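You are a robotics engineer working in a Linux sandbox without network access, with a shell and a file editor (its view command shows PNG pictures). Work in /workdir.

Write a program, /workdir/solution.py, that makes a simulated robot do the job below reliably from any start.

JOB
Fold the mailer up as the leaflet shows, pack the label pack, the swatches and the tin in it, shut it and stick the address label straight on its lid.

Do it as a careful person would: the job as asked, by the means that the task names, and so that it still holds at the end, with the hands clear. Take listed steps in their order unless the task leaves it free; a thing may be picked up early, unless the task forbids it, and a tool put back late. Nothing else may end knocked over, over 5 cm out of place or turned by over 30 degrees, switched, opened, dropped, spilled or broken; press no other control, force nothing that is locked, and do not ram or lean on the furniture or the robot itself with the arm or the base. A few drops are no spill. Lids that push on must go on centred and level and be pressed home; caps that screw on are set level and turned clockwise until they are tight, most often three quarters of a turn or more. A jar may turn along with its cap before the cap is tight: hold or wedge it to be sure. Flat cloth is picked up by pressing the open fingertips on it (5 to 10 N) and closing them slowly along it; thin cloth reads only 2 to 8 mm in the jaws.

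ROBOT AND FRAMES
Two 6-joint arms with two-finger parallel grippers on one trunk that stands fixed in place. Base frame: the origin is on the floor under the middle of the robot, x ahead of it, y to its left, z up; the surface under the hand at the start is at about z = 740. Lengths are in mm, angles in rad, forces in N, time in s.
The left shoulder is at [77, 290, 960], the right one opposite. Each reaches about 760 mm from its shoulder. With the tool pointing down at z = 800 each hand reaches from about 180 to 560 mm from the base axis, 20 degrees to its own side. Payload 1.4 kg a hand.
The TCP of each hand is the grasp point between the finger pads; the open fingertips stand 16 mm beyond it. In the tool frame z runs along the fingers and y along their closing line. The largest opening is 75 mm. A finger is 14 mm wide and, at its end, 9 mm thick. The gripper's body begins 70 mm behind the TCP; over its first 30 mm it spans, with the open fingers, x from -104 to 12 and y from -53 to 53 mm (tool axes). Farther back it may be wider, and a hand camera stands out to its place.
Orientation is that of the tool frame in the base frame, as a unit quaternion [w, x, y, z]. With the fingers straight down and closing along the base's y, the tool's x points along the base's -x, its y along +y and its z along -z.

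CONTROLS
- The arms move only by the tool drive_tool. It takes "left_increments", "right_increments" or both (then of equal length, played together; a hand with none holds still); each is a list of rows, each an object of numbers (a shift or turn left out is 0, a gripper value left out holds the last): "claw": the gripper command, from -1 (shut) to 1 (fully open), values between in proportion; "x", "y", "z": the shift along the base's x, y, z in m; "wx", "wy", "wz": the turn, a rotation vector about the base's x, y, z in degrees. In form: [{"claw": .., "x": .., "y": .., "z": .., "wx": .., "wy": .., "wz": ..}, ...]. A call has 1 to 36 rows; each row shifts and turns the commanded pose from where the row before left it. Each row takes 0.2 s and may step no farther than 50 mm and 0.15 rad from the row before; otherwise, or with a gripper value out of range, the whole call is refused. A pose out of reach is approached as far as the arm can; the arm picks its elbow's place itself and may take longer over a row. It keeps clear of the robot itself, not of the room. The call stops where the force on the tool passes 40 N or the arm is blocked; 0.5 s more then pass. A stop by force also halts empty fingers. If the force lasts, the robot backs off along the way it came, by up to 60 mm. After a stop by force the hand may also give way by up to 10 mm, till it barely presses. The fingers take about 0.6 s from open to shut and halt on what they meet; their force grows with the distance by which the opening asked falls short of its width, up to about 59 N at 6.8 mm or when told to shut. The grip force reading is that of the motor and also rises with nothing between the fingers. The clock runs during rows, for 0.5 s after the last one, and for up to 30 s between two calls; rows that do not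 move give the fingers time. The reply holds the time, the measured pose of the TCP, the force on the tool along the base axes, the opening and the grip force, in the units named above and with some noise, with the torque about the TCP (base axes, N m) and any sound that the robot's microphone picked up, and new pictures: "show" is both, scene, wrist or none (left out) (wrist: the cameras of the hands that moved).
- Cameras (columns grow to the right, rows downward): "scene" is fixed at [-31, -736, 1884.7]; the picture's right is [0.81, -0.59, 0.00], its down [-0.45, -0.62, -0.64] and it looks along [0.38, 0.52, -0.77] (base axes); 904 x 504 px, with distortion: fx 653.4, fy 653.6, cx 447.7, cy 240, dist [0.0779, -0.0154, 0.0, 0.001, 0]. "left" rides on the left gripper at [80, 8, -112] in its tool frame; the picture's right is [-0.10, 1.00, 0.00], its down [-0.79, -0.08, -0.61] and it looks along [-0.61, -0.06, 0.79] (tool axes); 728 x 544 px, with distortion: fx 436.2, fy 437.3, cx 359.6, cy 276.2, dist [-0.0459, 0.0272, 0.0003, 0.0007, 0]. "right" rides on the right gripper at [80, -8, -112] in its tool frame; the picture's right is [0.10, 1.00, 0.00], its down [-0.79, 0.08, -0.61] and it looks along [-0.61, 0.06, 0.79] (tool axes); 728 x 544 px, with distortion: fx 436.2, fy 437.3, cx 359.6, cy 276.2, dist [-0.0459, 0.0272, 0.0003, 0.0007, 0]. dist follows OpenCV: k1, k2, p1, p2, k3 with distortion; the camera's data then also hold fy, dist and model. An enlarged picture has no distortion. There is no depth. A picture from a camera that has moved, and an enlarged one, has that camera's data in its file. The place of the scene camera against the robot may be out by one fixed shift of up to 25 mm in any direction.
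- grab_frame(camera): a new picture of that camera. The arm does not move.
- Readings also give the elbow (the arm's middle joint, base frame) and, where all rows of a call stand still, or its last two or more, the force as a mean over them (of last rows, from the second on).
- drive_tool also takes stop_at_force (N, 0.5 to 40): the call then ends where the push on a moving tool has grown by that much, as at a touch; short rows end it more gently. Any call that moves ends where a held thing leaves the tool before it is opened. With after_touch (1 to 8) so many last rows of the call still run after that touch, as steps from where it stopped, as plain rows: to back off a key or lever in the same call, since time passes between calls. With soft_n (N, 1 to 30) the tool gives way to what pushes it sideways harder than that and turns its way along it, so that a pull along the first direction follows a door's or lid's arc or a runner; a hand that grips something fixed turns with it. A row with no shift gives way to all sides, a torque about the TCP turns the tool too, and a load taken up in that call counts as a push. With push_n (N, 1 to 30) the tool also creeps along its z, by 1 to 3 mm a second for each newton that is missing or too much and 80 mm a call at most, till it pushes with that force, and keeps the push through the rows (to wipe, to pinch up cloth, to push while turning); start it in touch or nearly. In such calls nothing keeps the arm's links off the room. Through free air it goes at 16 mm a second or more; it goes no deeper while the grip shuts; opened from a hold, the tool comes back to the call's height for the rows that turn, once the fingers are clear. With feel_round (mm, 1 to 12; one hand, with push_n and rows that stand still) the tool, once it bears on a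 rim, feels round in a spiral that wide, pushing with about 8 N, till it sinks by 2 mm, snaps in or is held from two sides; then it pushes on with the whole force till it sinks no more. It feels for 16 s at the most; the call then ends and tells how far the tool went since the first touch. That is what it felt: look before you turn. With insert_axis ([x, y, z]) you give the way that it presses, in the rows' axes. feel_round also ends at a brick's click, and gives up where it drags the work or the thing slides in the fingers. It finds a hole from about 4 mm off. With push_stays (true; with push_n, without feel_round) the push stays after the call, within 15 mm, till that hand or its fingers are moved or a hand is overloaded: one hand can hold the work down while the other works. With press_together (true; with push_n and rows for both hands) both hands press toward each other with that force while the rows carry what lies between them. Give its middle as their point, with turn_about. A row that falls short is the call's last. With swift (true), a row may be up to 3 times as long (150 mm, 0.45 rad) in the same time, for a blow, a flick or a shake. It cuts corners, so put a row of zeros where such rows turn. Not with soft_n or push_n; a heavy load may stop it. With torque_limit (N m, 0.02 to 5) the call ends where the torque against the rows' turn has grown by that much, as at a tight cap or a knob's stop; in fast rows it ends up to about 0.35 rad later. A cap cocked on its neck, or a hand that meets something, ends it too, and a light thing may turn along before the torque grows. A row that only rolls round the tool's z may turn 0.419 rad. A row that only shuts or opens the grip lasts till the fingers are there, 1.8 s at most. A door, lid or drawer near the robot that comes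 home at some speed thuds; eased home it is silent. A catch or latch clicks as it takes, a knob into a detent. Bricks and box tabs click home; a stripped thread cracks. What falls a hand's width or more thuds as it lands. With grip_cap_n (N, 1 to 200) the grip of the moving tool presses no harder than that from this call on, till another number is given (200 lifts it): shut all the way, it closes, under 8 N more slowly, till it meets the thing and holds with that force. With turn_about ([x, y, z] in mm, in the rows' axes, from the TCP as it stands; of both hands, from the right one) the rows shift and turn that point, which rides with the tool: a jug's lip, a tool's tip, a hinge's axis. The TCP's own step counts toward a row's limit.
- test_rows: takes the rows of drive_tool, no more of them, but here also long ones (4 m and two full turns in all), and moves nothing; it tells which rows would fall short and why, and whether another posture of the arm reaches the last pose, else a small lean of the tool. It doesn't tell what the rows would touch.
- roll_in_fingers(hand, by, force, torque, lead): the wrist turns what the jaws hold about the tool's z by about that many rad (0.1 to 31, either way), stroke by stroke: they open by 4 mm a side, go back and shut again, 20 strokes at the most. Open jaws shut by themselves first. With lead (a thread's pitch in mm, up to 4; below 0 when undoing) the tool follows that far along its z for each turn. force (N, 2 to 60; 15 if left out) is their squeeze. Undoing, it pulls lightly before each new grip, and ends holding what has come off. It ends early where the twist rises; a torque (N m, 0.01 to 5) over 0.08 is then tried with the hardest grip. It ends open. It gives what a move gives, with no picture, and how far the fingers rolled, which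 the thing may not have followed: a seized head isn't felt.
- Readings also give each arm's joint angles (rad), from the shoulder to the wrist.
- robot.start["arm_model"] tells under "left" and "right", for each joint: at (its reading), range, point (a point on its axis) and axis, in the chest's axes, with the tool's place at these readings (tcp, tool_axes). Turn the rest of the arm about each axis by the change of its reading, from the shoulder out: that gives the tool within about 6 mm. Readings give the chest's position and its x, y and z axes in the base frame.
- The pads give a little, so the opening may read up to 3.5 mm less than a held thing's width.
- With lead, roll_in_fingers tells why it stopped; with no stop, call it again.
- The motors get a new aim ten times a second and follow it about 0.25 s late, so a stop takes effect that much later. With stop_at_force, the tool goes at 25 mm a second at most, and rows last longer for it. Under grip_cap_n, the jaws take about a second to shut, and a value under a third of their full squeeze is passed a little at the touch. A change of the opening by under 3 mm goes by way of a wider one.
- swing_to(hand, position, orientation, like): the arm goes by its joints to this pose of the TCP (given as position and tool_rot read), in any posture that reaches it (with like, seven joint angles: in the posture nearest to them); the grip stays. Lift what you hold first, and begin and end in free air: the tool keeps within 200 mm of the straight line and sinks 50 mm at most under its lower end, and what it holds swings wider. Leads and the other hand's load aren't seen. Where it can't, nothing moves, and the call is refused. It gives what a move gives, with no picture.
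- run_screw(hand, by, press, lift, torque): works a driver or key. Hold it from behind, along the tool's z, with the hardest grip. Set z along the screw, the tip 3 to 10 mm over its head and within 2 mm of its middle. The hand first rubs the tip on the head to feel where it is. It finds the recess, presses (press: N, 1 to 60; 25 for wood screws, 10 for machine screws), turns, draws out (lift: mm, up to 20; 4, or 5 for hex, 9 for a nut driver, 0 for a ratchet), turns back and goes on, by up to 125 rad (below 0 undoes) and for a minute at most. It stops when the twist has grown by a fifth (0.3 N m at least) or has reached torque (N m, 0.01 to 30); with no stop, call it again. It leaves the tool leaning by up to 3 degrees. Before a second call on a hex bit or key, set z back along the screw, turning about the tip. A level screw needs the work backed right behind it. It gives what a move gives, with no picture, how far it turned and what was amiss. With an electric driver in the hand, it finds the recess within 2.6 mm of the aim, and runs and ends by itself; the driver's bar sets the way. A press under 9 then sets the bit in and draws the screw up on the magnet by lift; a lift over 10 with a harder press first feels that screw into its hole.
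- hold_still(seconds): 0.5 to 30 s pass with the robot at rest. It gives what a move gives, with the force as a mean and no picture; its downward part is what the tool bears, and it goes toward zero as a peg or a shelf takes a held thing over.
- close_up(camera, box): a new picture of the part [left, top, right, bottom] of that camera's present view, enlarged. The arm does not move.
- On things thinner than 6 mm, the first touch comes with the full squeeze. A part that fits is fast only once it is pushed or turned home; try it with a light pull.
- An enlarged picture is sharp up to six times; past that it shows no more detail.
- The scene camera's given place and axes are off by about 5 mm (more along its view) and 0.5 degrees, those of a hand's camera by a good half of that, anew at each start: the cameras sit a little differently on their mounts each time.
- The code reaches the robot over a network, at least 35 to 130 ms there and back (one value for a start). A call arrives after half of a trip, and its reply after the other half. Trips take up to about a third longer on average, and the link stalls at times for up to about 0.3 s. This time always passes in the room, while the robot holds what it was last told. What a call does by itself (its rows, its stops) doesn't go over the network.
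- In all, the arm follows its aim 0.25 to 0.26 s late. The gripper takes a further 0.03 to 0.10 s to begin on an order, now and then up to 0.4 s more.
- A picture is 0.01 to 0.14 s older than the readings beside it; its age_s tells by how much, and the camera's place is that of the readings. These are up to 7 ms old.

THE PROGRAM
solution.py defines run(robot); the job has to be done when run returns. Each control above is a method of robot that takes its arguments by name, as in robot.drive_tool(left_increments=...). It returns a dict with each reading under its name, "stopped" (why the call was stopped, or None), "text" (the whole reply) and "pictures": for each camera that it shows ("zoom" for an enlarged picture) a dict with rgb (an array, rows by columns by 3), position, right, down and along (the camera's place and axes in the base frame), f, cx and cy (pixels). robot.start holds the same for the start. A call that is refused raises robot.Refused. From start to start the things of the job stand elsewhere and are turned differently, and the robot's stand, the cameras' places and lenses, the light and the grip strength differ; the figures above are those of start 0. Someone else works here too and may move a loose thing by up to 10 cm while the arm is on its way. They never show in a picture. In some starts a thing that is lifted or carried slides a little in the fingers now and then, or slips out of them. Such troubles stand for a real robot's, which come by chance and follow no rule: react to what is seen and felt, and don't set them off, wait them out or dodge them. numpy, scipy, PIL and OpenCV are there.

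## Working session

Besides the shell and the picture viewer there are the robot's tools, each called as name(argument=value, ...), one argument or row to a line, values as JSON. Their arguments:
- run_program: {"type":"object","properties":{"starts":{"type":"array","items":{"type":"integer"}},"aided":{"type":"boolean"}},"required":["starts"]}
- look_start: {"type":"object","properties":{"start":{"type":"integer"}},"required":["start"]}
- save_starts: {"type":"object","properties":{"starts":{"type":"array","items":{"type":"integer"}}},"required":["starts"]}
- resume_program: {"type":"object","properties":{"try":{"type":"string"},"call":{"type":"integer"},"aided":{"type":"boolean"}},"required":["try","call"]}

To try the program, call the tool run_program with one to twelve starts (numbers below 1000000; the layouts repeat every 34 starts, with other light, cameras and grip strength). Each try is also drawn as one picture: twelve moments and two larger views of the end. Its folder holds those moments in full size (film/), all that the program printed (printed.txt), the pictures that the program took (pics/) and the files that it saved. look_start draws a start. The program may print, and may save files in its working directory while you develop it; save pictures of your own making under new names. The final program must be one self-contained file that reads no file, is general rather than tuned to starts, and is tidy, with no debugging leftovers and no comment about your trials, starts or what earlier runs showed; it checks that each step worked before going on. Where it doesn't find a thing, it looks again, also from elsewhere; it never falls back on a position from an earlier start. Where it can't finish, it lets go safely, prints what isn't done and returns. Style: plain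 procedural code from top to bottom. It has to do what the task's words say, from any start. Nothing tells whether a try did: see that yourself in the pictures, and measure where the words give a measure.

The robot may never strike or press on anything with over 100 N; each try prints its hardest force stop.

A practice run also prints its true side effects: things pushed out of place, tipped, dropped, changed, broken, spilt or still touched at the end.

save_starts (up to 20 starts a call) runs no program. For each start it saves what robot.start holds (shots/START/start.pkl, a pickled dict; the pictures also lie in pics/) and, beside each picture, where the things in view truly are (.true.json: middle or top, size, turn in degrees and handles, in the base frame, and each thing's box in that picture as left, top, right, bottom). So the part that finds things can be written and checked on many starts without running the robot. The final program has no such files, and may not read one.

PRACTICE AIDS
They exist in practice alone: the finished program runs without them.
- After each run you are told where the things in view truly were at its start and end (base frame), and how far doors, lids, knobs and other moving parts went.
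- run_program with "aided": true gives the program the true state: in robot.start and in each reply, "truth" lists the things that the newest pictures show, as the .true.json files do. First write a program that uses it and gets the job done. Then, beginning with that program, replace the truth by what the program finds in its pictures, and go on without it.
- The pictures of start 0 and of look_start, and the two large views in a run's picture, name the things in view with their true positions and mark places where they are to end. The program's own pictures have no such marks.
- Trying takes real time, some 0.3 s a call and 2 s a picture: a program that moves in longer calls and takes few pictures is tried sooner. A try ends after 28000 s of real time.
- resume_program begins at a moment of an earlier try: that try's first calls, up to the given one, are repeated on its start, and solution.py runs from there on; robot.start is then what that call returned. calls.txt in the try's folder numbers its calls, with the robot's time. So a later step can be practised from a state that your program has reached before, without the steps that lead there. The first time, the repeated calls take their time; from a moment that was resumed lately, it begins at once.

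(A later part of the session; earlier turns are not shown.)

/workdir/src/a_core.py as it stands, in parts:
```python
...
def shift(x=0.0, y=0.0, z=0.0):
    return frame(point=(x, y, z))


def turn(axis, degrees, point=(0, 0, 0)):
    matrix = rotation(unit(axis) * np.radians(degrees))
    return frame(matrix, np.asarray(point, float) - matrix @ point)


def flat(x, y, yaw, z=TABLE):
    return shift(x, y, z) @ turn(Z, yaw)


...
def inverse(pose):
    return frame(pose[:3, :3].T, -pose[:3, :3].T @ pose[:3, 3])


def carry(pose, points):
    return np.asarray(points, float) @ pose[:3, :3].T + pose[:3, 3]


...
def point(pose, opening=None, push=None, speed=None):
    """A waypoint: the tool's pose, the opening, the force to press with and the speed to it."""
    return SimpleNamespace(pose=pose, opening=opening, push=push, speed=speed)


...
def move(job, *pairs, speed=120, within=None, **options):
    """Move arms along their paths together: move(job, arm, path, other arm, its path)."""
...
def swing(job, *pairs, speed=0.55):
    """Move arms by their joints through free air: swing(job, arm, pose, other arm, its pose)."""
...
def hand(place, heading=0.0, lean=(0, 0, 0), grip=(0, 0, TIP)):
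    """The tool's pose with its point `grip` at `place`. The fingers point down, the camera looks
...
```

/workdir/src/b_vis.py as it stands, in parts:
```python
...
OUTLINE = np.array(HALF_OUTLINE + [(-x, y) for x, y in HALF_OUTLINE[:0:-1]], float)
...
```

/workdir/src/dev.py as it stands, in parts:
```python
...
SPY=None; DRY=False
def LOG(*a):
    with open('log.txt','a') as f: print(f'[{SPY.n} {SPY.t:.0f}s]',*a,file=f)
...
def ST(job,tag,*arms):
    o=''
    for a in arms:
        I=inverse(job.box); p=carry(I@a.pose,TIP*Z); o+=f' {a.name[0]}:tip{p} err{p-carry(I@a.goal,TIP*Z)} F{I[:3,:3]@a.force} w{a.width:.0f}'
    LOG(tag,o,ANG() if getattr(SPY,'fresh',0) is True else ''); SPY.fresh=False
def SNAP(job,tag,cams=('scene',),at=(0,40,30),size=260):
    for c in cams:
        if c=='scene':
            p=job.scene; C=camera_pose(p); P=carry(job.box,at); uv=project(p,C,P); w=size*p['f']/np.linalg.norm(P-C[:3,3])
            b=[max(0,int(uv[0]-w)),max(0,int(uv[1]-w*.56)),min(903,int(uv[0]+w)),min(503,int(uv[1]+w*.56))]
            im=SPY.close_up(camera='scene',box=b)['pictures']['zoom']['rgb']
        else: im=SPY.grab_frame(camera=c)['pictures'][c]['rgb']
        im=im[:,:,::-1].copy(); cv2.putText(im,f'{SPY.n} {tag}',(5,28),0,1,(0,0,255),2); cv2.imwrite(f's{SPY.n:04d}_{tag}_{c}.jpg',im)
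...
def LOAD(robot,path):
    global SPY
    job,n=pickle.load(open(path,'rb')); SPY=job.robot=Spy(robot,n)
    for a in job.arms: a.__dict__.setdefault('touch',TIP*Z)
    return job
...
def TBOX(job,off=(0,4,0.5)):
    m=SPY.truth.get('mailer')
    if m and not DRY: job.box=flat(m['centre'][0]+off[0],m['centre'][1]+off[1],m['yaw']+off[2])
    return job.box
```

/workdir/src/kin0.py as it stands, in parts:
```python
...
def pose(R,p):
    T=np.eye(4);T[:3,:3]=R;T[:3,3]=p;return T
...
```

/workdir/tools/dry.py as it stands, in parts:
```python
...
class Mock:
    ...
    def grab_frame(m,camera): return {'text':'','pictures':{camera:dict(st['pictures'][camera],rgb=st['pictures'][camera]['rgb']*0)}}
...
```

```bash
cd /workdir && cat src/b_card.py src/b_vis.py src/dev.py src/x1.py src/x4.py
```

```text
# ---------------------------------------------------------------- the mailer

def mirrored(half):
    return half + [(-x, y) for x, y in half[::-1]]


def make_panels():
    """Each panel's parent, the way it points when flat, its crease's distance and its outline.
    The mailer's x runs along its long side and its y toward the lid."""
    panels = {
        "base": (None, Y, 0, mirrored([(98.3, -59), (98.3, 59)])),
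        "front": ("base", -Y, 59, mirrored([(0.1, -110.8), (5, -112.2), (9, -116.2), (11, -121.6),
                                            (95, -121.6), (95, -59)])),
        "back": ("base", Y, 59, mirrored([(95, 59), (95, 122)])),
        "lid": ("back", Y, 122, mirrored([(87.3, 122), (87.3, 236.4)])),
        "tuck": ("lid", Y, 236.4, mirrored([(82.2, 236.4), (82.2, 271.3), (80.5, 278.3), (75.5, 286.3),
                                            (68, 290.8), (60, 292.6)]))}
    ear = [(95, 62.2), (145.4, 62.2), (149.3, 66), (149.3, 103.7), (124.6, 117.5), (95, 119.8)]
    wing = [(87.3, 124.6), (95, 125.6), (104, 129.6), (114, 136.7), (122, 146.2), (132, 159.3),
            (140.4, 172.6), (140.4, 210.6), (87.3, 229.4)]
    inner = [(168.1, -55.8), (228.2, -53), (228.2, -42), (231, -40), (231, -22), (228.2, -20)]
    for side in (-1, 1):
        for name, parent, crease, outline in (
                ("front ear", "front", 95, [(x, -y) for x, y in ear[::-1]]),
                ("back ear", "back", 95, ear),
                ("wing", "lid", 87.3, wing),
                ("outer", "base", 98.3, [(98.3, -59), (103, -60.2), (161.3, -60.2), (161.3, 60.2),
                                         (103, 60.2), (98.3, 59)]),
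                ("top", ("outer", side), 161.3, [(161.3, -56), (168.1, -55.8), (168.1, 55.8), (161.3, 56)]),
                ("inner", ("top", side), 168.1, inner + [(x, -y) for x, y in inner[::-1]])):
            panels[name, side] = (parent, side * X, crease, [(side * x, y) for x, y in outline[::side]])
    return {name: SimpleNamespace(parent=parent, out=out, crease=crease, outline=np.array(outline, float))
            for name, (parent, out, crease, outline) in panels.items()}


PANELS = make_panels()


def panel_pose(name, angles):
    """How a panel has moved from where it lay in the flat blank, for these angles of the creases."""
    panel = PANELS[name]
    if panel.parent is None:
        return np.eye(4)
    fold = turn(np.cross(panel.out, Z), angles.get(name, 0), panel.out * panel.crease + Z * CARD / 2)
    return panel_pose(panel.parent, angles) @ fold


# ---------------------------------------------------------------- pictures

def camera_pose(picture):
    axes = np.array([picture["right"], picture["down"], picture["along"]]).T
    return frame(Rotation.from_matrix(axes).as_matrix(), picture["position"])


def project(picture, camera, points):
    local = (points - camera[:3, 3]) @ camera[:3, :3]
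    depth = np.maximum(local[..., 2], 1e-3)
    x, y = np.clip(local[..., 0] / depth, -3, 3), np.clip(local[..., 1] / depth, -3, 3)
    if "dist" in picture:
        k1, k2, p1, p2, k3 = picture["dist"]
        r = np.minimum(x * x + y * y, 1.5)
        gain = 1 + k1 * r + k2 * r ** 2 + k3 * r ** 3
        x, y = (x * gain + 2 * p1 * x * y + p2 * (r + 2 * x * x),
                y * gain + p1 * (r + 2 * y * y) + 2 * p2 * x * y)
    return np.stack([picture["f"] * x + picture["cx"],
                     picture.get("fy", picture["f"]) * y + picture["cy"]], -1)


def sample(image, pixels, outside=np.nan):
    pixels = pixels.astype(np.float32)
    return cv2.remap(image, pixels[..., 0], pixels[..., 1], cv2.INTER_LINEAR,
                     borderMode=cv2.BORDER_CONSTANT, borderValue=(outside,) * 3)


def yellowness(rgb):
    rgb = rgb.astype(np.float32)
    return np.minimum(rgb[..., 0], rgb[..., 1] * 1.15) - rgb[..., 2]


def gripper_blocks(opening):
    """Convex blocks that hold the fingers and the plate that carries them, in the tool's frame."""
    finger = [(7, 16, 3), (-7, 16, 3), (7, -12, 8.5), (-32, -12, 8.5), (7, -35, 15), (-52, -35, 15)]
    root = [(7, -35, 15), (-52, -35, 15), (7, -64, 23), (-104, -55, 23), (-104, -64, 23)]
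    blocks = [np.array([(x, side * (opening / 2 + t), z) for x, z, thick in part for t in (0, thick)])
              for side in (-1, 1) for part in (finger, root)]
    half = max(47, opening / 2 + 23)
    return blocks + [np.array([(x, y, z) for x in (-104, 10) for y in (-half, half) for z in (-58, -90)])]


def own_fingers(picture, lens, opening, margin=7):
    mask = np.zeros(picture["rgb"].shape[:2], np.uint8)
    for block in gripper_blocks(opening):
        outline = cv2.convexHull(np.round(project(picture, lens, block)).astype(np.int32))
        cv2.fillConvexPoly(mask, outline, 1)
    return cv2.dilate(mask, np.ones((2 * margin + 1,) * 2, np.uint8)) > 0


def lens_of(arm, error=None):
    error = arm.error if error is None else error
    return frame(rotation(error[12:15]), error[15:18]) @ arm.lens


def hand_view(job, arm):
    picture = job.robot.grab_frame(camera=arm.name)["pictures"][arm.name]
    lens = lens_of(arm)
    return SimpleNamespace(picture=picture, camera=arm.pose @ lens, arm=arm,
                           joints=arm.joints.copy(), lag=arm.lag.copy(),
                           hidden=own_fingers(picture, lens, arm.width))


# ---------------------------------------------------------------- the blank

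# Half of the outline. The mailer's x runs along its long side, its y toward the lid.
HALF_OUTLINE = [
    (0, -110.8), (5, -112.2), (9, -116.2), (11, -121.6), (95, -121.6), (95, -119.8), (124.6, -117.5),
    (149.3, -103.7), (149.3, -66), (145.4, -62.2), (95.5, -62.2), (95.5, -59), (98.3, -59), (103, -60.2),
    (161.3, -60.2), (161.3, -56), (168, -55.8), (228.2, -53), (228.2, -42), (231, -40), (231, -22),
    (228.2, -20), (228.2, 20), (231, 22), (231, 40), (228.2, 42), (228.2, 53), (168, 55.8), (161.3, 56),
    (161.3, 60.2), (103, 60.2), (98.3, 59), (95.5, 59), (95.5, 62.2), (145.4, 62.2), (149.3, 66),
    (149.3, 103.7), (124.6, 117.5), (95, 119.8), (95, 121.8), (87.3, 121.8), (87.3, 124.6), (95, 125.6),
    (104, 129.6), (114, 136.7), (122, 146.2), (132, 159.3), (140.4, 172.6), (140.4, 210.6), (87.3, 229.4),
    (87.3, 236.2), (82.2, 236.2), (82.2, 271.3), (80.5, 278.3), (75.5, 286.3), (68, 290.8), (60, 292.6)]
OUTLINE = np.array(HALF_OUTLINE + [(-x, y) for x, y in HALF_OUTLINE[:0:-1]], float)
SLOTS = [np.array([(x - 2.3, y - 12.3), (x - 2.3, y + 12.3), (x + 2.3, y + 12.3), (x + 2.3, y - 12.3)])
         for x in (-91.3, 91.3) for y in (-30.9, 30.9)]


def edge_points(polygons, height, step=4):
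    points, directions = [], []
    for polygon in polygons:
        for a, b in zip(polygon, np.roll(polygon, -1, 0)):
            length = np.linalg.norm(b - a)
            if length > 7:
                for t in np.linspace(2.5 / length, 1 - 2.5 / length, max(1, int(length / step))):
                    points.append([*(a + (b - a) * t), height])
                    directions.append([*((b - a) / length), 0])
    return np.array(points), np.array(directions)


BLANK_EDGE = edge_points([OUTLINE] + SLOTS, CARD)


def find_edges(view, score, camera, points, directions, reach, least=25):
    """For model points on an edge, the nearby place in the picture where the score drops across it."""
    pixels = project(view.picture, camera, points)
    along = project(view.picture, camera, points + directions * 0.5) - pixels
    along /= np.linalg.norm(along, axis=1)[:, None] + 1e-9
    normals = np.c_[-along[:, 1], along[:, 0]]
    offsets = np.arange(-reach - 1, reach + 1.01, 0.5)
    values = sample(score, pixels[:, None] + normals[:, None] * offsets[None, :, None])
    drops, offsets = np.nan_to_num(values[:, :-4] - values[:, 4:]), offsets[2:-2]
    best = np.argmax(np.minimum(drops, 1.8 * least) * (1 - 0.5 * np.abs(offsets) / reach) + drops * 0.05, 1)
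    weights = (np.abs(offsets - offsets[best][:, None]) <= 2.1) * np.maximum(drops, 0) ** 2
    found = pixels + normals * ((weights * offsets).sum(1) / (weights.sum(1) + 1e-9))[:, None]
    visible = np.isfinite(values[:, values.shape[1] // 2])
    return found, normals, visible & (drops[np.arange(len(best)), best] > least), visible


def card_score(view):
    score = cv2.GaussianBlur(yellowness(view.picture["rgb"]), (0, 0), 0.7)
    score[view.hidden] = np.nan
    return score


def see_blank(view, blank, reaches=(40, 30, 20, 12, 8, 5, 3, 3)):
    """Fit the flat blank's outline in one picture. Gives the camera's pose in the blank's frame,
    the weight of that fit, and the share of the outline in view that was found."""
    points, directions = BLANK_EDGE
    score, camera = card_score(view), inverse(blank) @ view.camera
    sizes = np.array([0.1] * 3 + [1e-4] * 3)

    def nudged(change):
        return camera @ frame(rotation(change[3:]), change[:3])

    for reach in reaches:
        found, normals, good, visible = find_edges(view, score, camera, points, directions, reach)
        if good.sum() < 40:
            return camera, np.zeros((6, 6)), 0.0
        for _ in range(3):
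            pixels = project(view.picture, camera, points[good])
            miss = ((found[good] - pixels) * normals[good]).sum(1)
            slope = np.stack([((project(view.picture, nudged(change), points[good]) - pixels)
                               * normals[good]).sum(1) for change in np.diag(sizes)], 1) / sizes
            trust = 1 / (1 + (5 * miss / reach) ** 2)
            weight = slope.T @ (slope * trust[:, None])
            damping = np.diag([1e-2] * 3 + [1e3] * 3) * reach
            camera = nudged(np.linalg.solve(weight + damping, slope.T @ (trust * miss)))
    return camera, weight, (np.abs(miss) < 1).sum() / visible.sum()


def note_blank(job, view):
    """Keep a hand's view of the blank for the calibration."""
    camera, weight, share = see_blank(view, job.box)
    if share < 0.5:
        return False
    spread = np.linalg.inv(weight + 1e-6 * np.eye(6)) + np.diag([0.5] * 3 + [0.002] * 3) ** 2
    job.sightings.append(SimpleNamespace(arm=view.arm, joints=view.joints, lag=view.lag, camera=camera,
                                         root=np.linalg.cholesky(np.linalg.inv(spread)).T,
                                         placing=len(job.placings) - 1))
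    return True


def calibrate(job):
    """Fit both arms' errors and the blank's places to all sightings so far."""
    def misses(values):
        errors = dict(zip(HANDS, values[:36].reshape(2, 18) * ERROR_SPREAD))
        places = values[36:].reshape(-1, 3)
        result = [values[:36], (places - np.array(job.placings)).ravel() / 50]
        for seen in job.sightings:
            error = errors[seen.arm.name]
            model = true_pose(seen.arm, seen.joints, seen.lag, error) @ lens_of(seen.arm, error)
            gap = inverse(flat(*places[seen.placing]) @ seen.camera) @ model
            result.append(seen.root @ np.r_[gap[:3, 3], rotation_vector(gap[:3, :3])])
        return np.concatenate(result)

    guess = np.r_[np.ravel([arm.error / ERROR_SPREAD for arm in job.arms]), np.ravel(job.placings)]
    fit = least_squares(misses, guess, max_nfev=5, x_scale=1.0)
    job.placings = list(fit.x[36:].reshape(-1, 3))
    job.box = flat(*job.placings[-1])
    for arm, error in zip(job.arms, fit.x[:36].reshape(2, 18)):
        arm.error = error * ERROR_SPREAD
        arm.pose = true_pose(arm, arm.joints, arm.lag)
        arm.goal = true_pose(arm, arm.aim, arm.lag)
    return np.sqrt(np.mean(fit.fun[36 + 3 * len(job.placings):] ** 2))


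import pickle, time, glob, os
np.set_printoptions(suppress=True, linewidth=220, precision=1)
class Spy:
    def __init__(s, robot, n=0):
        s.r=robot; s.n=n; s.start=robot.start; s.Refused=robot.Refused; s.truth={}; s.last=None; s.t=0; s.pic=0; s.fresh=False
    def __getattr__(s, k):
        f=getattr(s.r,k)
        def g(**kw):
            s.n+=1; r=f(**kw); s.last=r; s.t=r.get('time',s.t); s.pic+=bool(r.get('pictures'))
            if r.get('truth') and r.get('pictures'): s.truth={t['name'].replace('mailer ',''):t for t in r['truth']}; s.fresh=True
            for l in r['text'].split('\n'):
                if any(w in l for w in('click','thud','sound','crack','heard','short')) and not l.startswith('truth'): LOG('   ~',l[:200])
            return r
        return g
SPY=None; DRY=False
def LOG(*a):
    with open('log.txt','a') as f: print(f'[{SPY.n} {SPY.t:.0f}s]',*a,file=f)
SHORT={'front wall':'F','back wall':'B','lid':'L','tuck flap':'T'}
for s_,c_ in(('left','l'),('right','r')):
    for n_,k_ in(('front ear','fe'),('back ear','be'),('outer wall','O'),('wall top','P'),('inner wall','I'),('lid wing','W')): SHORT[s_+' '+n_]=c_+k_
def ANG(job=None):
    t=SPY.truth; o=' '.join(f"{k}={t[n]['now']:.0f}" for n,k in SHORT.items() if n in t and abs(t[n]['now'])>0.6)
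    if 'mailer' in t: o+=f" box={[int(x) for x in t['mailer']['centre']]},{t['mailer']['yaw']:.0f},t{t['mailer']['tilt']}"
    return o
def ST(job,tag,*arms):
    o=''
    for a in arms:
        I=inverse(job.box); p=carry(I@a.pose,TIP*Z); o+=f' {a.name[0]}:tip{p} err{p-carry(I@a.goal,TIP*Z)} F{I[:3,:3]@a.force} w{a.width:.0f}'
    LOG(tag,o,ANG() if getattr(SPY,'fresh',0) is True else ''); SPY.fresh=False
def SNAP(job,tag,cams=('scene',),at=(0,40,30),size=260):
    for c in cams:
        if c=='scene':
            p=job.scene; C=camera_pose(p); P=carry(job.box,at); uv=project(p,C,P); w=size*p['f']/np.linalg.norm(P-C[:3,3])
            b=[max(0,int(uv[0]-w)),max(0,int(uv[1]-w*.56)),min(903,int(uv[0]+w)),min(503,int(uv[1]+w*.56))]
            im=SPY.close_up(camera='scene',box=b)['pictures']['zoom']['rgb']
        else: im=SPY.grab_frame(camera=c)['pictures'][c]['rgb']
        im=im[:,:,::-1].copy(); cv2.putText(im,f'{SPY.n} {tag}',(5,28),0,1,(0,0,255),2); cv2.imwrite(f's{SPY.n:04d}_{tag}_{c}.jpg',im)
def SAVE(job,tag):
    r=job.robot; job.robot=None; rp=job.reply; job.reply=None
    pickle.dump((job,SPY.n),open(f'ck_{tag}.pkl','wb')); job.robot=r; job.reply=rp; LOG('CHECKPOINT',tag,'call',SPY.n)
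def LOAD(robot,path):
    global SPY
    job,n=pickle.load(open(path,'rb')); SPY=job.robot=Spy(robot,n)
    for a in job.arms: a.__dict__.setdefault('touch',TIP*Z)
    return job
def NEW(robot):
    global SPY
    SPY=Spy(robot)
    job=SimpleNamespace(robot=SPY,arms=[make_arm(robot.start,n) for n in HANDS],sightings=[],placings=[],sounds=0,scene=robot.start['pictures']['scene'])
    take_readings(job,robot.start)
    return job
def TRUE(job):
    t=SPY.truth; m=t['mailer']; P=[];Q=[]
    loc={'front wall':(0,-59),'back wall':(0,59),'left outer wall':(-98.3,0),'right outer wall':(98.3,0)}
    return flat(*m['centre'][:2],m['yaw'])
def SEE(job,*arms):
    job.placings.append(np.array([*job.box[:2,3],yaw_of(job.box)]))
    ok=[note_blank(job,hand_view(job,a)) for a in arms]
    if not DRY: LOG('see',ok,calibrate(job),job.placings[-1],ANG())
_tr=take_readings
def take_readings(job,reply):
    _tr(job,reply)
    with open('rec.pkl','ab') as f:
        for a in job.arms:
            if hasattr(a,'command') and a.name+'_moment' in reply: pickle.dump((SPY.n,a.name,a.command.copy(),a.aim.copy(),a.joints.copy(),a.lag.copy(),a.push.copy(),a.force.copy(),np.array(reply[a.name+'_moment']),a.pose.copy()),f)
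def RESUME(robot,path,n,box=None):
    job=LOAD(robot,path); SPY.n=n
    if not DRY:
        take_readings(job,robot.start)
        for a in job.arms: a.push=np.zeros(3); take_over(job,a); a.opening=a.width
    if box: job.box=flat(*box)
    return job
def TBOX(job,off=(0,4,0.5)):
    m=SPY.truth.get('mailer')
    if m and not DRY: job.box=flat(m['centre'][0]+off[0],m['centre'][1]+off[1],m['yaw']+off[2])
    return job.box
def run(robot):
    job=NEW(robot); L,R=job.arms
    m=[t for t in robot.start['truth'] if t['name']=='mailer'][0]
    job.placings=[np.array([*m['centre'][:2],m['yaw']])]; job.box=flat(*job.placings[0])
    for a in job.arms: take_over(job,a)
    swing(job,R,hand((300,-420,930),0))
    for a in job.arms:
        s=a.side
        for p,hd,ln in [((330,130,860),-20,(0,0,0)),((400,130,800),-80,(0,25,0)),((330,10,810),10,(-25,0,0)),((430,60,830),-100,(-15,10,0)),((330,0,800),-40,(5,-10,0)),((300,200,840),30,(-15,20,0))]:
            swing(job,a,hand((p[0],s*p[1],p[2]),s*hd,(ln[0],s*ln[1],0)))
            ST(job,'pose',a); LOG(note_blank(job,hand_view(job,a)),(a.joints-a.aim)*1000)
        swing(job,a,hand((300,s*330,900),-s*20))
    t=time.time();LOG('cal',calibrate(job),job.placings,time.time()-t)
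    for a in job.arms: LOG(a.error/ERROR_SPREAD)
    SAVE(job,'cal')
    for a,u in((L,-60),(R,60)):
        H=lambda z:job.box@hand((u,0,z),90-a.side*45,(-a.side*10,-10,0))
        move(job,a,point(H(40),0),speed=200); ST(job,'',a)
        move(job,a,H(10),within=0.7); ST(job,'trim',a)
        for z in(6,4,2,0,-3,-6,-12,-20,-30):
            move(job,a,H(z)); ST(job,z,a); LOG('      ',(a.command-a.joints)*1000)
        move(job,a,[H(60),hand((300,a.side*330,900),-a.side*20)],speed=200)
def run(robot):
    job=LOAD(robot,'/workdir/runs/010_start7/ck_cal.pkl'); L,R=job.arms
    SPY.grab_frame(camera='scene')
    def trial(A,edge,out,heading,span,angles,N,cap,speed):
        B=TBOX(job); P=-N*Z; n=A.name; out=np.array(out,float); w=min(75,span+10)
        F=hand(np.array(edge)-out*(span/2)+1.5*Z,heading,out*2.2); side=-np.sign(F[:3,1]@out); F=B@F
        move(job,A,[point(shift(z=35)@F,w),point(shift(z=8)@F,speed=60)],within=1.5,speed=200,grip_cap_n=cap)
        A.touch=np.array([0,side*(w/2-8),16.])
        move(job,A,[point(F,push=-2*Z),point(F,push=-9*Z)],speed=25); ST(job,'down',A)
        move(job,A,point(F,span-20,push=-9*Z)); ST(job,'pre',A); LOG(job.reply[n+'_grasp_force'],job.reply['text'][:200].replace('\n','|'))
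        pivot=carry(F,[0,side*(A.width/2+6),16]); axis=B[:3,:3]@np.cross(out,Z)
        A.touch=np.array([0,side*(A.width/2+6),16.])
        for a in angles:
            move(job,A,point(turn(axis,a,pivot)@F,push=P),speed=speed); SNAP(job,a,[n]); ST(job,a,A); LOG(job.reply[n+'_grasp_force'],inverse(B)[:3]@A.pose@[0,-side*A.width/2,16,1],inverse(B)[:3]@A.pose@[0,side*A.width/2,16,1])
        move(job,A,[point(A.goal,75,push=P/3),point(A.goal),shift(z=30)@A.goal]);SNAP(job,'rel',[n]);ST(job,'rel',A)
    trial(L,(-70,-121.6,0),-Y,0,66,(4,7,10,13,16,20,25),20,4,120)
    trial(L,(-70,-121.6,0),-Y,0,66,(10,13,16,20,25),20,8,120)
```

```bash
cd /workdir && python3 -c "
import json
t=json.load(open('shots/7/pics/000_scene.true.json'))
t=t if isinstance(t,list) else t.get('things',t)
for x in t[:40]:
    if any(k in x['name'] for k in ('lid','label','tin','swatch','feeder','inner','inside')) or x['name']=='mailer': print(json.dumps(x)[:420])
"; ls runs/004_start7/pics | head -20; cat tools/geo2.py; cat tools/dry.py | head -70
```

```text
{"name": "mailer", "centre": [362.0, -96.0, 741.0], "size": [196.0, 118.0, 3.0], "yaw": -94.0, "tilt": 0, "foot_top_z": [740.0, 743.0], "box": [373, 194, 486, 267]}
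{"name": "label pack", "centre": [389.0, 230.0, 748.0], "size": [80.0, 45.0, 16.0], "yaw": -74.0, "tilt": 0, "foot_top_z": [740.0, 756.0], "box": [233, 196, 279, 224]}
{"name": "mailer inside", "top": [366.0, -96.0, 743.0], "size": [152.0, 91.0], "yaw": -94.0}
{"name": "address label", "centre": [540.0, -438.0, 815.0], "size": [60.0, 105.0, 0.0], "yaw": -63.0, "tilt": 0, "foot_top_z": [814.0, 816.0], "box": [595, 103, 653, 163]}
{"name": "mailer right inner wall", "centre": [348.0, -295.0, 741.0], "handles": [[347.0, -318.0, 741.0]], "moves": "turns", "axis": [-1.0, 0.07, 0.0], "pivot": [351.0, -264.0, 741.0], "now": 0.0, "shut_open": [90.0, 0.0], "box": [517, 212, 536, 271]}
{"name": "mailer left inner wall", "centre": [377.0, 103.0, 741.0], "handles": [[378.0, 126.0, 741.0]], "moves": "turns", "axis": [1.0, -0.07, 0.0], "pivot": [374.0, 72.0, 741.0], "now": 0.0, "shut_open": [90.0, 0.0], "box": [312, 228, 339, 249]}
000_left.json
000_left.png
000_right.json
000_right.png
000_scene.json
000_scene.png
001_zoom.json
001_zoom.png
002_zoom.json
002_zoom.png
003_zoom.json
003_zoom.png
004_zoom.json
004_zoom.png
005_zoom.json
005_zoom.png
006_zoom.json
006_zoom.png
007_zoom.json
007_zoom.png
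"""Offline geometry: import * ; arms L,R from start 7 model; clear(), view()."""
import sys,pickle,numpy as np,glob,itertools
from scipy.spatial import cKDTree
exec(''.join(open(f).read() for f in sorted(glob.glob('/workdir/src/[ab]_*.py'))))
np.set_printoptions(suppress=True,linewidth=200,precision=1)
st=pickle.load(open('/workdir/shots/7/start.pkl','rb')); L,R=[make_arm(st,h) for h in HANDS]; ARM={-1:L,1:R}
def _fill(o,step=4):
    g=np.mgrid[o[:,0].min():o[:,0].max()+.1:step,o[:,1].min():o[:,1].max()+.1:step].reshape(2,-1).T
    p=[q for q in g if cv2.pointPolygonTest(o.astype(np.float32),tuple(map(float,q)),False)>=0]
    for a,b in zip(o,np.roll(o,-1,0)): p+=list(np.linspace(a,b,int(np.linalg.norm(a-b)/step)+2))
    return np.c_[np.array(p),np.full(len(p),1.5)]
FILL={n:_fill(p.outline) for n,p in PANELS.items()}
def card(B,ang,names=None): return {n:carry(B@panel_pose(n,ang),FILL[n]) for n in (names or PANELS)}
def blocks(w):
    f=[(7,16,6.5),(-7,16,6.5),(7,-12,8.5),(-32,-12,8.5),(7,-35,15),(-52,-35,15)];r=[(7,-35,15),(-52,-35,15),(7,-64,23),(-104,-55,23),(-104,-64,23)]
    return [np.array([(x,s*(w/2+t),z) for x,z,k in p for t in(0,k)]) for s in(-1,1) for p in(f,r)]+[np.array([(x,y,z) for x in(-104,10) for y in(-47,47) for z in(-60,-90)])]
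_C={}
def tool_cloud(w):
    if w not in _C:
        P=np.vstack([np.linspace(b[i],b[j],9) for b in blocks(w) for i in range(len(b)) for j in range(i)]);_C[w]=np.unique(np.round(P),axis=0)
    return _C[w]
def cloud(a,q,w):
    T,ax,pt=chain(a,q);c=tool_cloud(w);P=[np.c_[carry(T,c),np.zeros(len(c))]]
    def cap(p,q,r): P.append(np.c_[np.linspace(p,q,10),np.full(10,r)])
    cap(carry(T,[-44,0,-110]),carry(T,[-44,0,-175]),30);cap(carry(T,[0,0,-120]),carry(T,[80,0,-120]),8);cap(carry(T,[82,0,-120]),carry(T,[83,0,-120]),20)
    wc=carry(T,[-44,0,-167]);o=unit(np.cross(ax[3],unit(pt[3]-wc)));o*=np.sign(o@(pt[4]-wc))
    cap(wc,wc+o*62,35);cap(wc,pt[3],38);cap(pt[3],pt[2]+Z*40,40);cap(pt[2],pt[1],42)
    return np.vstack(P)
def ik(a,T):
    best=None
    for k in(0,1.8,-1.8):
        s=posture(a,T); 
        if k: s[5]=k
        q,e=solve(a,T,s); mg=np.minimum(q-a.limits[:,0],a.limits[:,1]-q);mg[2]-=0.35
        r=(q,mg.min() if e<1 else -e,int(mg.argmin())+1)
        if best is None or r[1]>best[1]: best=r
        if e<1: break
    return best
def body(a,q,w,skip=25):
    C=cloud(a,q,w);T=chain(a,q)[0];return C[(C[:,:3]-T[:3,3])@T[:3,2]<16-skip]
def gap(C,pts): return (cKDTree(pts).query(C[:,:3])[0]-C[:,3]).min()
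def gap2(A,B): A,B=A[::-1][:70].tolist()+A[::4].tolist(),B[::-1][:70].tolist()+B[::4].tolist();A,B=np.array(A),np.array(B);return (np.linalg.norm(A[:,None,:3]-B[None,:,:3],axis=2)-A[:,None,3]-B[None,:,3]).min()
def floor(C): return (C[:,2]-C[:,3]).min()-740
def plate(C): C=C[:-12];return (np.hypot(np.maximum(C[:,0]-140,0),np.maximum(C[:,2]-905,0))-C[:,3]).min()
def report(a,T,w,B=None,ang=None,skip=25):
    q,m,j=ik(a,T);C=body(a,q,w,skip);o=f'lim {m:.2f}(j{j}) floor {floor(C):.0f} plate {plate(C):.0f}'
    if B is not None:
        d=sorted((round(gap(C,p)),str(n)) for n,p in card(B,ang).items());o+=' '+' '.join(f'{n}:{g}' for g,n in d[:3])
    return o
def view(rows,B,fn='/workdir/v/a.png',S=0.75,N=400):
    out=[]
    for hands,ang in rows:
        I=inverse(B);ims=[]
        for ax,sg,c in(((0,1),(1,-1),(.5,.55)),((1,2),(1,-1),(.5,.95)),((0,2),(1,-1),(.5,.95))):
            im=np.full((N,N,3),255,np.uint8);px=lambda P:(P[:,list(ax)]*sg*S+np.array(c)*N).astype(np.int32)
            for n,p in PANELS.items(): cv2.polylines(im,[px(carry(panel_pose(n,ang),np.c_[p.outline,np.full(len(p.outline),1.5)]))],True,(0,140,220),1,cv2.LINE_AA)
            for a,T,w in hands:
                q=ik(a,T)[0];col=(200,0,0) if a is L else (0,130,0)
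                for b in blocks(w): cv2.polylines(im,[cv2.convexHull(px(carry(I@chain(a,q)[0],b)))],True,col,1,cv2.LINE_AA)
                C=cloud(a,q,w)[-70:][::3]
                for p,r in zip(px(carry(I,C[:,:3])),C[:,3]): cv2.circle(im,tuple(map(int,p)),int(r*S),col,1)
            ims.append(im)
        out.append(np.vstack(ims))
    cv2.imwrite(fn,np.hstack(out))
"""Kinematic dry run of solution.py: reach, joint limits, table and hand-hand clearance."""
import sys,pickle,json,os,copy,numpy as np
from scipy.spatial import cKDTree
s=int(sys.argv[1]) if len(sys.argv)>1 else 7
G={'__name__':'sol'};exec(compile(open('/workdir/solution.py').read(),'solution.py','exec'),G);globals().update({k:v for k,v in G.items() if not k.startswith('__')})
st=pickle.load(open(f'/workdir/shots/{s}/start.pkl','rb'))
st['truth']=json.load(open(f'/workdir/shots/{s}/pics/000_scene.true.json'))['things']
def cloud(a,q,w):
    T,ax,pt=chain(a,q);P=[]
    for b in gripper_blocks(w):
        for i in range(len(b)):
            for j in range(i): P.append(np.linspace(b[i],b[j],7))
    P=[np.c_[carry(T,np.vstack(P)),np.zeros(sum(map(len,P)))]]
    def cap(p,q,r): P.append(np.c_[np.linspace(p,q,10),np.full(10,r)])
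    cap(carry(T,[-44,0,-110]),carry(T,[-44,0,-175]),30);cap(carry(T,[0,0,-120]),carry(T,[80,0,-120]),8);cap(carry(T,[82,0,-120]),carry(T,[83,0,-120]),20)
    wc=carry(T,[-44,0,-167]);o=unit(np.cross(ax[3],unit(pt[3]-wc)));o*=np.sign(o@(pt[4]-wc))
    cap(wc,wc+o*62,35);cap(wc,pt[3],38);cap(pt[3],pt[2]+Z*40,40);cap(pt[2],pt[1],42)
    return np.vstack(P)
class Mock:
    class Refused(Exception): pass
    def __init__(m):
        m.start=st;m.a={h:make_arm(st,h) for h in HANDS};m.q={h:m.a[h].zero.copy() for h in HANDS};m.c={h:m.a[h].zero.copy() for h in HANDS};m.T={h:m.a[h].tool.copy() for h in HANDS};m.w={h:75. for h in HANDS};m.t=0;m.n=0;m.hist=[]
    def rep(m,**k):
        r={'stopped':None,'text':'','time':m.t,'pictures':{}}
        for h in HANDS:
            T=chain(m.a[h],m.q[h])[0];x,y,z,w=Rotation.from_matrix(T[:3,:3]).as_quat()
            r.update({h+'_position':list(T[:3,3]),h+'_tool_rot':[w,x,y,z],h+'_joint angles':list(np.insert(m.q[h],2,0)),h+'_width':m.w[h],h+'_wrist_force':[0,0,0],h+'_grasp_force':0})
        r.update(k);return r
    def sync(m):
        job=G.get('DRYJOB')
        if job:
            for a in job.arms: m.q[a.name]=a.joints.copy();m.c[a.name]=a.command.copy();m.T[a.name]=chain(a,a.command)[0];m.w[a.name]=a.opening
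            G['DRYJOB']=None
    def swing_to(m,hand,position,orientation): m.sync();m.T[hand]=chain(m.a[hand],m.q[hand])[0];return m.rep()
    def drive_tool(m,**k):
        m.sync();n=len(k.get('left_increments') or k.get('right_increments'));dm=999;zm=999;lim=''
        for i in range(n):
            for h in HANDS:
                if h+'_increments' in k:
                    r=k[h+'_increments'][i];T=m.T[h];m.T[h]=T=frame(rotation(np.radians([r['wx'],r['wy'],r['wz']]))@T[:3,:3],T[:3,3]+1000*np.array([r['x'],r['y'],r['z']]));m.w[h]=(r['claw']+1)*37.5
                    m.c[h],e=solve(m.a[h],T,m.c[h]);m.q[h]=np.clip(m.q[h],m.c[h]-FRICTION[1],m.c[h]+FRICTION[0])
                    mg=np.minimum(m.c[h]-m.a[h].limits[:,0],m.a[h].limits[:,1]-m.c[h]);mg[2]-=0.35
                    if mg.min()<0.08: lim=f' LIMIT {h} j{mg.argmin()+1} {mg.min():.2f}'
            m.t+=.2
            if i%2==0 or i==n-1:
                A,B=[cloud(m.a[h],m.q[h],m.w[h]) for h in HANDS]
                A2,B2=A[::3],B[::3];d=(np.linalg.norm(A2[:,None,:3]-B2[None,:,:3],axis=2)-A2[:,None,3]-B2[None,:,3]).min();dm=min(dm,d)
                for h,C in zip(HANDS,(A,B)):
                    body=np.linalg.norm(C[:,:3]-chain(m.a[h],m.q[h])[0][:3,3],axis=1)>50
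                    zm=min(zm,(C[body,2]-C[body,3]).min()-740)
                    pl=((C[:,0]-C[:,3]<140)&(C[:,2]-C[:,3]<905)&(C[:,2]+C[:,3]>850))[:-10]
                    if pl.any(): lim+=' PLATE'
        m.t+=.6
        if dm<20 or zm<8 or lim: G['LOG'](f'   !! hands {dm:.0f} table {zm:.0f}{lim[:40]}')
        return m.rep()
    def hold_still(m,**k): return m.rep()
    def grab_frame(m,camera): return {'text':'','pictures':{camera:dict(st['pictures'][camera],rgb=st['pictures'][camera]['rgb']*0)}}
    def close_up(m,camera,box): return {'text':'','pictures':{'zoom':dict(st['pictures'][camera],rgb=st['pictures'][camera]['rgb']*0)}}
os.makedirs('/tmp/dry',exist_ok=True);os.chdir('/tmp/dry');os.system('rm -f /tmp/dry/*')
_L=G['LOAD']
def L2(robot,path):
    job=_L(robot,path);G['DRYJOB']=job;robot.a={a.name:a for a in job.arms};robot.sync();return job
G['LOAD']=L2;G['DRY']=True
m=Mock()
try: G['run'](m)
finally:
    os.system("grep -B1 '!!' log.txt | cut -c1-90 | tail -30; tail -1 log.txt | cut -c1-100");print('time',m.t)
```

```bash
cd /workdir && cat > src/x6.py <<'E'
def run(robot):
    job=LOAD(robot,'/workdir/runs/010_start7/ck_cal.pkl'); L,R=job.arms
    SPY.grab_frame(camera='scene')
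    def trial(A,edge,out,heading,span,angles,N,cap,speed,N0=12):
        B=TBOX(job); P=-N*Z; n=A.name; out=np.array(out,float); w=min(75,span+10)
        F=hand(np.array(edge)-out*(span/2)+1.5*Z,heading,out*2.2); side=-np.sign(F[:3,1]@out); F=B@F
        swing(job,A,shift(z=60)@F)
        move(job,A,[point(shift(z=35)@F,w),point(shift(z=8)@F,speed=60)],within=1.5,speed=200,grip_cap_n=cap)
        A.touch=np.array([0,side*(w/2-8),16.])
        move(job,A,[point(F,push=-2*Z),point(F,push=-N0*Z)],speed=25); ST(job,'down',A)
        move(job,A,point(F,span-25,push=-N0*Z)); ST(job,'pre',A); LOG(job.reply[n+'_grasp_force'])
        pivot=carry(F,[0,side*(A.width/2+6),16]); axis=B[:3,:3]@np.cross(out,Z)
        A.touch=np.array([0,side*(A.width/2+6),16.])
        for a in angles:
            move(job,A,point(turn(axis,a,pivot)@F,push=P),speed=speed); SNAP(job,a,[n]); ST(job,a,A); LOG(job.reply[n+'_grasp_force'],inverse(B)[:3]@A.pose@[0,-side*A.width/2,16,1],inverse(B)[:3]@A.pose@[0,side*A.width/2,16,1])
        move(job,A,[point(A.goal,75,push=P/3),point(A.goal),shift(z=30)@A.goal]);SNAP(job,'rel',[n]);ST(job,'rel',A)
    trial(R,(50,-121.6,0),-Y,180,66,(15,25,35,45),22,13,120)
E
./mk x6.py && python3 tools/dry.py 7
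```

```text
[33 4s]    !! hands 272 table 6
--
[34 6s] 0
[35 6s]    !! hands 280 table 4
--
[36 7s] 0 [  40.  -112.3  -16.8] [ 38.8 -72.6 -26.7]
[37 7s]    !! hands 282 table -4
--
[38 8s] 0 [ 33.3 -88.9 -20.9] [ 30.5 -50.2 -34. ]
[39 8s]    !! hands 283 table -18
--
[40 9s] 0 [ 28.7 -66.7 -30.3] [ 24.1 -29.3 -46.5]
[41 9s]    !! hands 284 table -36
--
[42 10s] 0 [ 26.5 -48.3 -44.3] [ 20.  -12.7 -63.5]
[43 10s]    !! hands 281 table -46 LIMIT right j4 0.07
[44 12s] rel  r:tip[ 49.7 -80.1  49. ] err[-0.3  1.5 -1.5] F[0. 0. 0.] w75 
time 11.599999999999994
```

resume_program(
  try="runs/010_start7",
  call=29,
  aided=true,
)

```text
start 7: the program ran to its end; ended at 77 s after 19 calls; force stops 0; side effects: none; picture: runs/027_start7/film.png
truly, at the start (base frame, mm): mailer middle [362.0, -96.0, 741.0], turned -94.0 degrees; label pack middle [389.0, 230.0, 748.0], turned -74.0 degrees; mailer inside top [366.0, -96.0, 743.0], turned -94.0 degrees; address label middle [540.0, -438.0, 815.0], turned -63.0 degrees; mailer left front ear middle [282.0, 31.0, 741.0], turned to -0.0 degrees (shut 90.0, open 0.0); mailer right outer wall middle [353.0, -226.0, 741.0], turned to -0.0 degrees (shut 90.0, open 0.0); mailer right wall top middle [351.0, -260.0, 741.0], turned to 0.0 degrees (shut 90.0, open 0.0); mailer right front ear middle [265.0, -210.0, 741.0], turned to -0.0 degrees (shut 90.0, open 0.0); mailer left outer wall middle [372.0, 34.0, 741.0], turned to -0.0 degrees (shut 90.0, open 0.0); mailer right back ear middle [443.0, -223.0, 741.0], turned to 0.0 degrees (shut 90.0, open 0.0); mailer left wall top middle [374.0, 69.0, 741.0], turned to 0.0 degrees (shut 90.0, open 0.0); mailer right inner wall middle [348.0, -295.0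, 741.0], turned to 0.0 degrees (shut 90.0, open 0.0); mailer left inner wall middle [377.0, 103.0, 741.0], turned to 0.0 degrees (shut 90.0, open 0.0); mailer front wall middle [272.0, -89.0, 741.0], turned to 0.0 degrees (shut 90.0, open 0.0); mailer back wall middle [453.0, -102.0, 741.0], turned to -0.0 degrees (shut 90.0, open 0.0); mailer left back ear middle [460.0, 19.0, 741.0], turned to 0.0 degrees (shut 90.0, open 0.0)
truly, at the end (base frame, mm): mailer middle [361.0, -95.0, 742.0], turned -94.0 degrees; label pack middle [389.0, 230.0, 748.0], turned -74.0 degrees; mailer inside top [365.0, -95.0, 743.0], turned -94.0 degrees; swatches middle [363.0, 394.0, 748.0], turned -22.0 degrees; tin middle [265.0, -374.0, 748.0], turned 79.0 degrees; address label middle [540.0, -438.0, 815.0], turned -63.0 degrees; mailer front wall middle [272.0, -88.0, 750.0], turned to 15.4 degrees (shut 90.0, open 0.0); mailer right front ear middle [264.0, -209.0, 750.0], turned to 0.0 degrees (shut 90.0, open 0.0); mailer right outer wall middle [351.0, -225.0, 742.0], turned to 0.2 degrees (shut 90.0, open 0.0); mailer right inner wall middle [346.0, -294.0, 742.0], turned to -0.0 degrees (shut 90.0, open 0.0); mailer back wall middle [451.0, -102.0, 742.0], turned to -0.0 degrees (shut 90.0, open 0.0); mailer right back ear middle [441.0, -223.0, 742.0], turned to 0.0 degrees (shut 90.0, open 0.0); mailer left front ear middle [282.0, 32.0, 749.0], turned to -0.0 degrees (shut 90.0, open 0.0); mailer left outer wall middle [371.0, 35.0, 742.0], turned to 0.1 degrees (shut 90.0, open 0.0); mailer left wall top middle [373.0, 69.0, 742.0], turned to -0.0 degrees (shut 90.0, open 0.0); mailer left back ear middle [459.0, 19.0, 742.0], turned to 0.0 degrees (shut 90.0, open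 0.0)
truly, parts that move: mailer left front ear turns from 90 (shut) to 0 (open) degrees: -0 at the start, -0 to -0 on the way, -0 at the end; mailer right outer wall turns from 90 (shut) to 0 (open) degrees: -0 at the start, -0 to 0.2 on the way, 0.2 at the end; mailer right wall top turns from 90 (shut) to 0 (open) degrees: 0 at the start, 0 to 0 on the way, -0 at the end; mailer right front ear turns from 90 (shut) to 0 (open) degrees: -0 at the start, -0 to -0 on the way, 0 at the end; mailer left outer wall turns from 90 (shut) to 0 (open) degrees: -0 at the start, -0 to 0.1 on the way, 0.1 at the end; mailer right back ear turns from 90 (shut) to 0 (open) degrees: 0 at the start, 0 to 0 on the way, 0 at the end; mailer left wall top turns from 90 (shut) to 0 (open) degrees: 0 at the start, 0 to 0 on the way, -0 at the end; mailer right inner wall turns from 90 (shut) to 0 (open) degrees: 0 at the start, 0 to 0 on the way, -0 at the end
```

```bash
cd /workdir && cat $(./last)/log.txt | cut -c1-200
```

```text
[37 64s] down  r:tip[ 51.9 -93.    2.6] err[ 1.9 -4.4  1.1] F[ 0.7 -2.9 22.5] w75  box=[362, -96, 741],-94,t0
[38 70s] pre  r:tip[ 51.8 -89.4   2.4] err[ 1.8 -0.8  0.9] F[ 0.4 -2.6 21.9] w63 
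[38 70s] 13.0
[40 71s] 15  r:tip[ 51.4 -87.4  10.7] err[ 1.4  0.3 -0.6] F[ 1.1 -2.6 24.9] w62 F=16 box=[361, -96, 741],-94,t0
[40 71s] 9.9 [  51.7 -117.9   17.6] [ 51.1 -56.9   3.7]
[42 72s] 25  r:tip[ 51.3 -84.3  16.2] err[ 1.3  1.4 -1.3] F[ 1.  -2.7 23.1] w62 F=27 box=[361, -96, 741],-94,t0
[42 72s] 6.9 [  51.7 -113.    28.1] [ 51.  -55.6   4.3]
[44 73s] 35  r:tip[ 51.5 -80.2  21.6] err[ 1.5  2.5 -1.7] F[ 1.9 -1.8 22.6] w61 F=39 box=[361, -96, 741],-94,t0
[44 73s] 8.7 [  51.9 -105.7   37.9] [ 51.1 -54.7   5.2]
[46 75s] 45  r:tip[ 51.  -70.8  19.3] err[ 1.   7.8 -9.2] F[ 1.7 -1.6 20.5] w43 F=15 box=[361, -95, 741],-94,t0
[46 75s] 0.0 [ 51.5 -86.9  33.4] [ 50.4 -54.7   5.2]
[48 77s] rel  r:tip[ 47.1 -75.7  60.1] err[-2.9  2.9  1.6] F[ 0.  -0.3 -1.1] w75 F=15 box=[361, -95, 742],-94,t0
```

```bash
cd /workdir
cat > tools/lay.py <<'E'
import json,sys
exec(open('/workdir/tools/geo2.py').read())
S=0.27
def px(P): P=np.atleast_2d(P); return np.c_[(620-P[:,1])*S,(850-P[:,0])*S].astype(np.int32)
ims=[]
for s in range(34):
    T={}
    for c in('left','right','scene'):
        t=json.load(open(f'/workdir/shots/{s}/pics/000_{c}.true.json'))['things']; T.update({x['name']:x for x in t})
    if s==0: print([n for n in T if 'mailer' not in n])
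    im=np.full((int(750*S),int(1240*S),3),255,np.uint8)
    cv2.polylines(im,[px(carry(flat(350,0,-90),np.c_[OUTLINE,0*OUTLINE[:,0]]))],True,(200,200,200))
    for n,x in T.items():
        if n=='mailer': cv2.polylines(im,[px(carry(flat(*x['centre'][:2],x['yaw']),np.c_[OUTLINE,0*OUTLINE[:,0]]))],True,(0,120,200))
        elif 'mailer' not in n and 'size' in x:
            c=x.get('centre',x.get('top'));a,b=np.array(x['size'][:2])/2
            cv2.polylines(im,[px(carry(flat(*c[:2],x.get('yaw',0)),[(a,b,0),(-a,b,0),(-a,-b,0),(a,-b,0)]))],True,{'tin':(0,150,0),'swatches':(255,0,0),'label pack':(0,0,255)}.get(n,(0,0,0)))
    for y in(300,-300): cv2.circle(im,tuple(map(int,px([60,y])[0])),int(470*S),(230,230,230))
    cv2.putText(im,str(s),(3,15),0,.5,(0,0,0));cv2.rectangle(im,(0,0),im.shape[1::-1],(0,0,0));ims.append(im)
ims+=[ims[0]*0]
cv2.imwrite('/workdir/v/a.png',np.vstack([np.hstack(ims[i:i+5]) for i in range(0,35,5)]))
E
python3 tools/lay.py
```

```text
['label pack', 'swatches', 'tin', 'address label']
```

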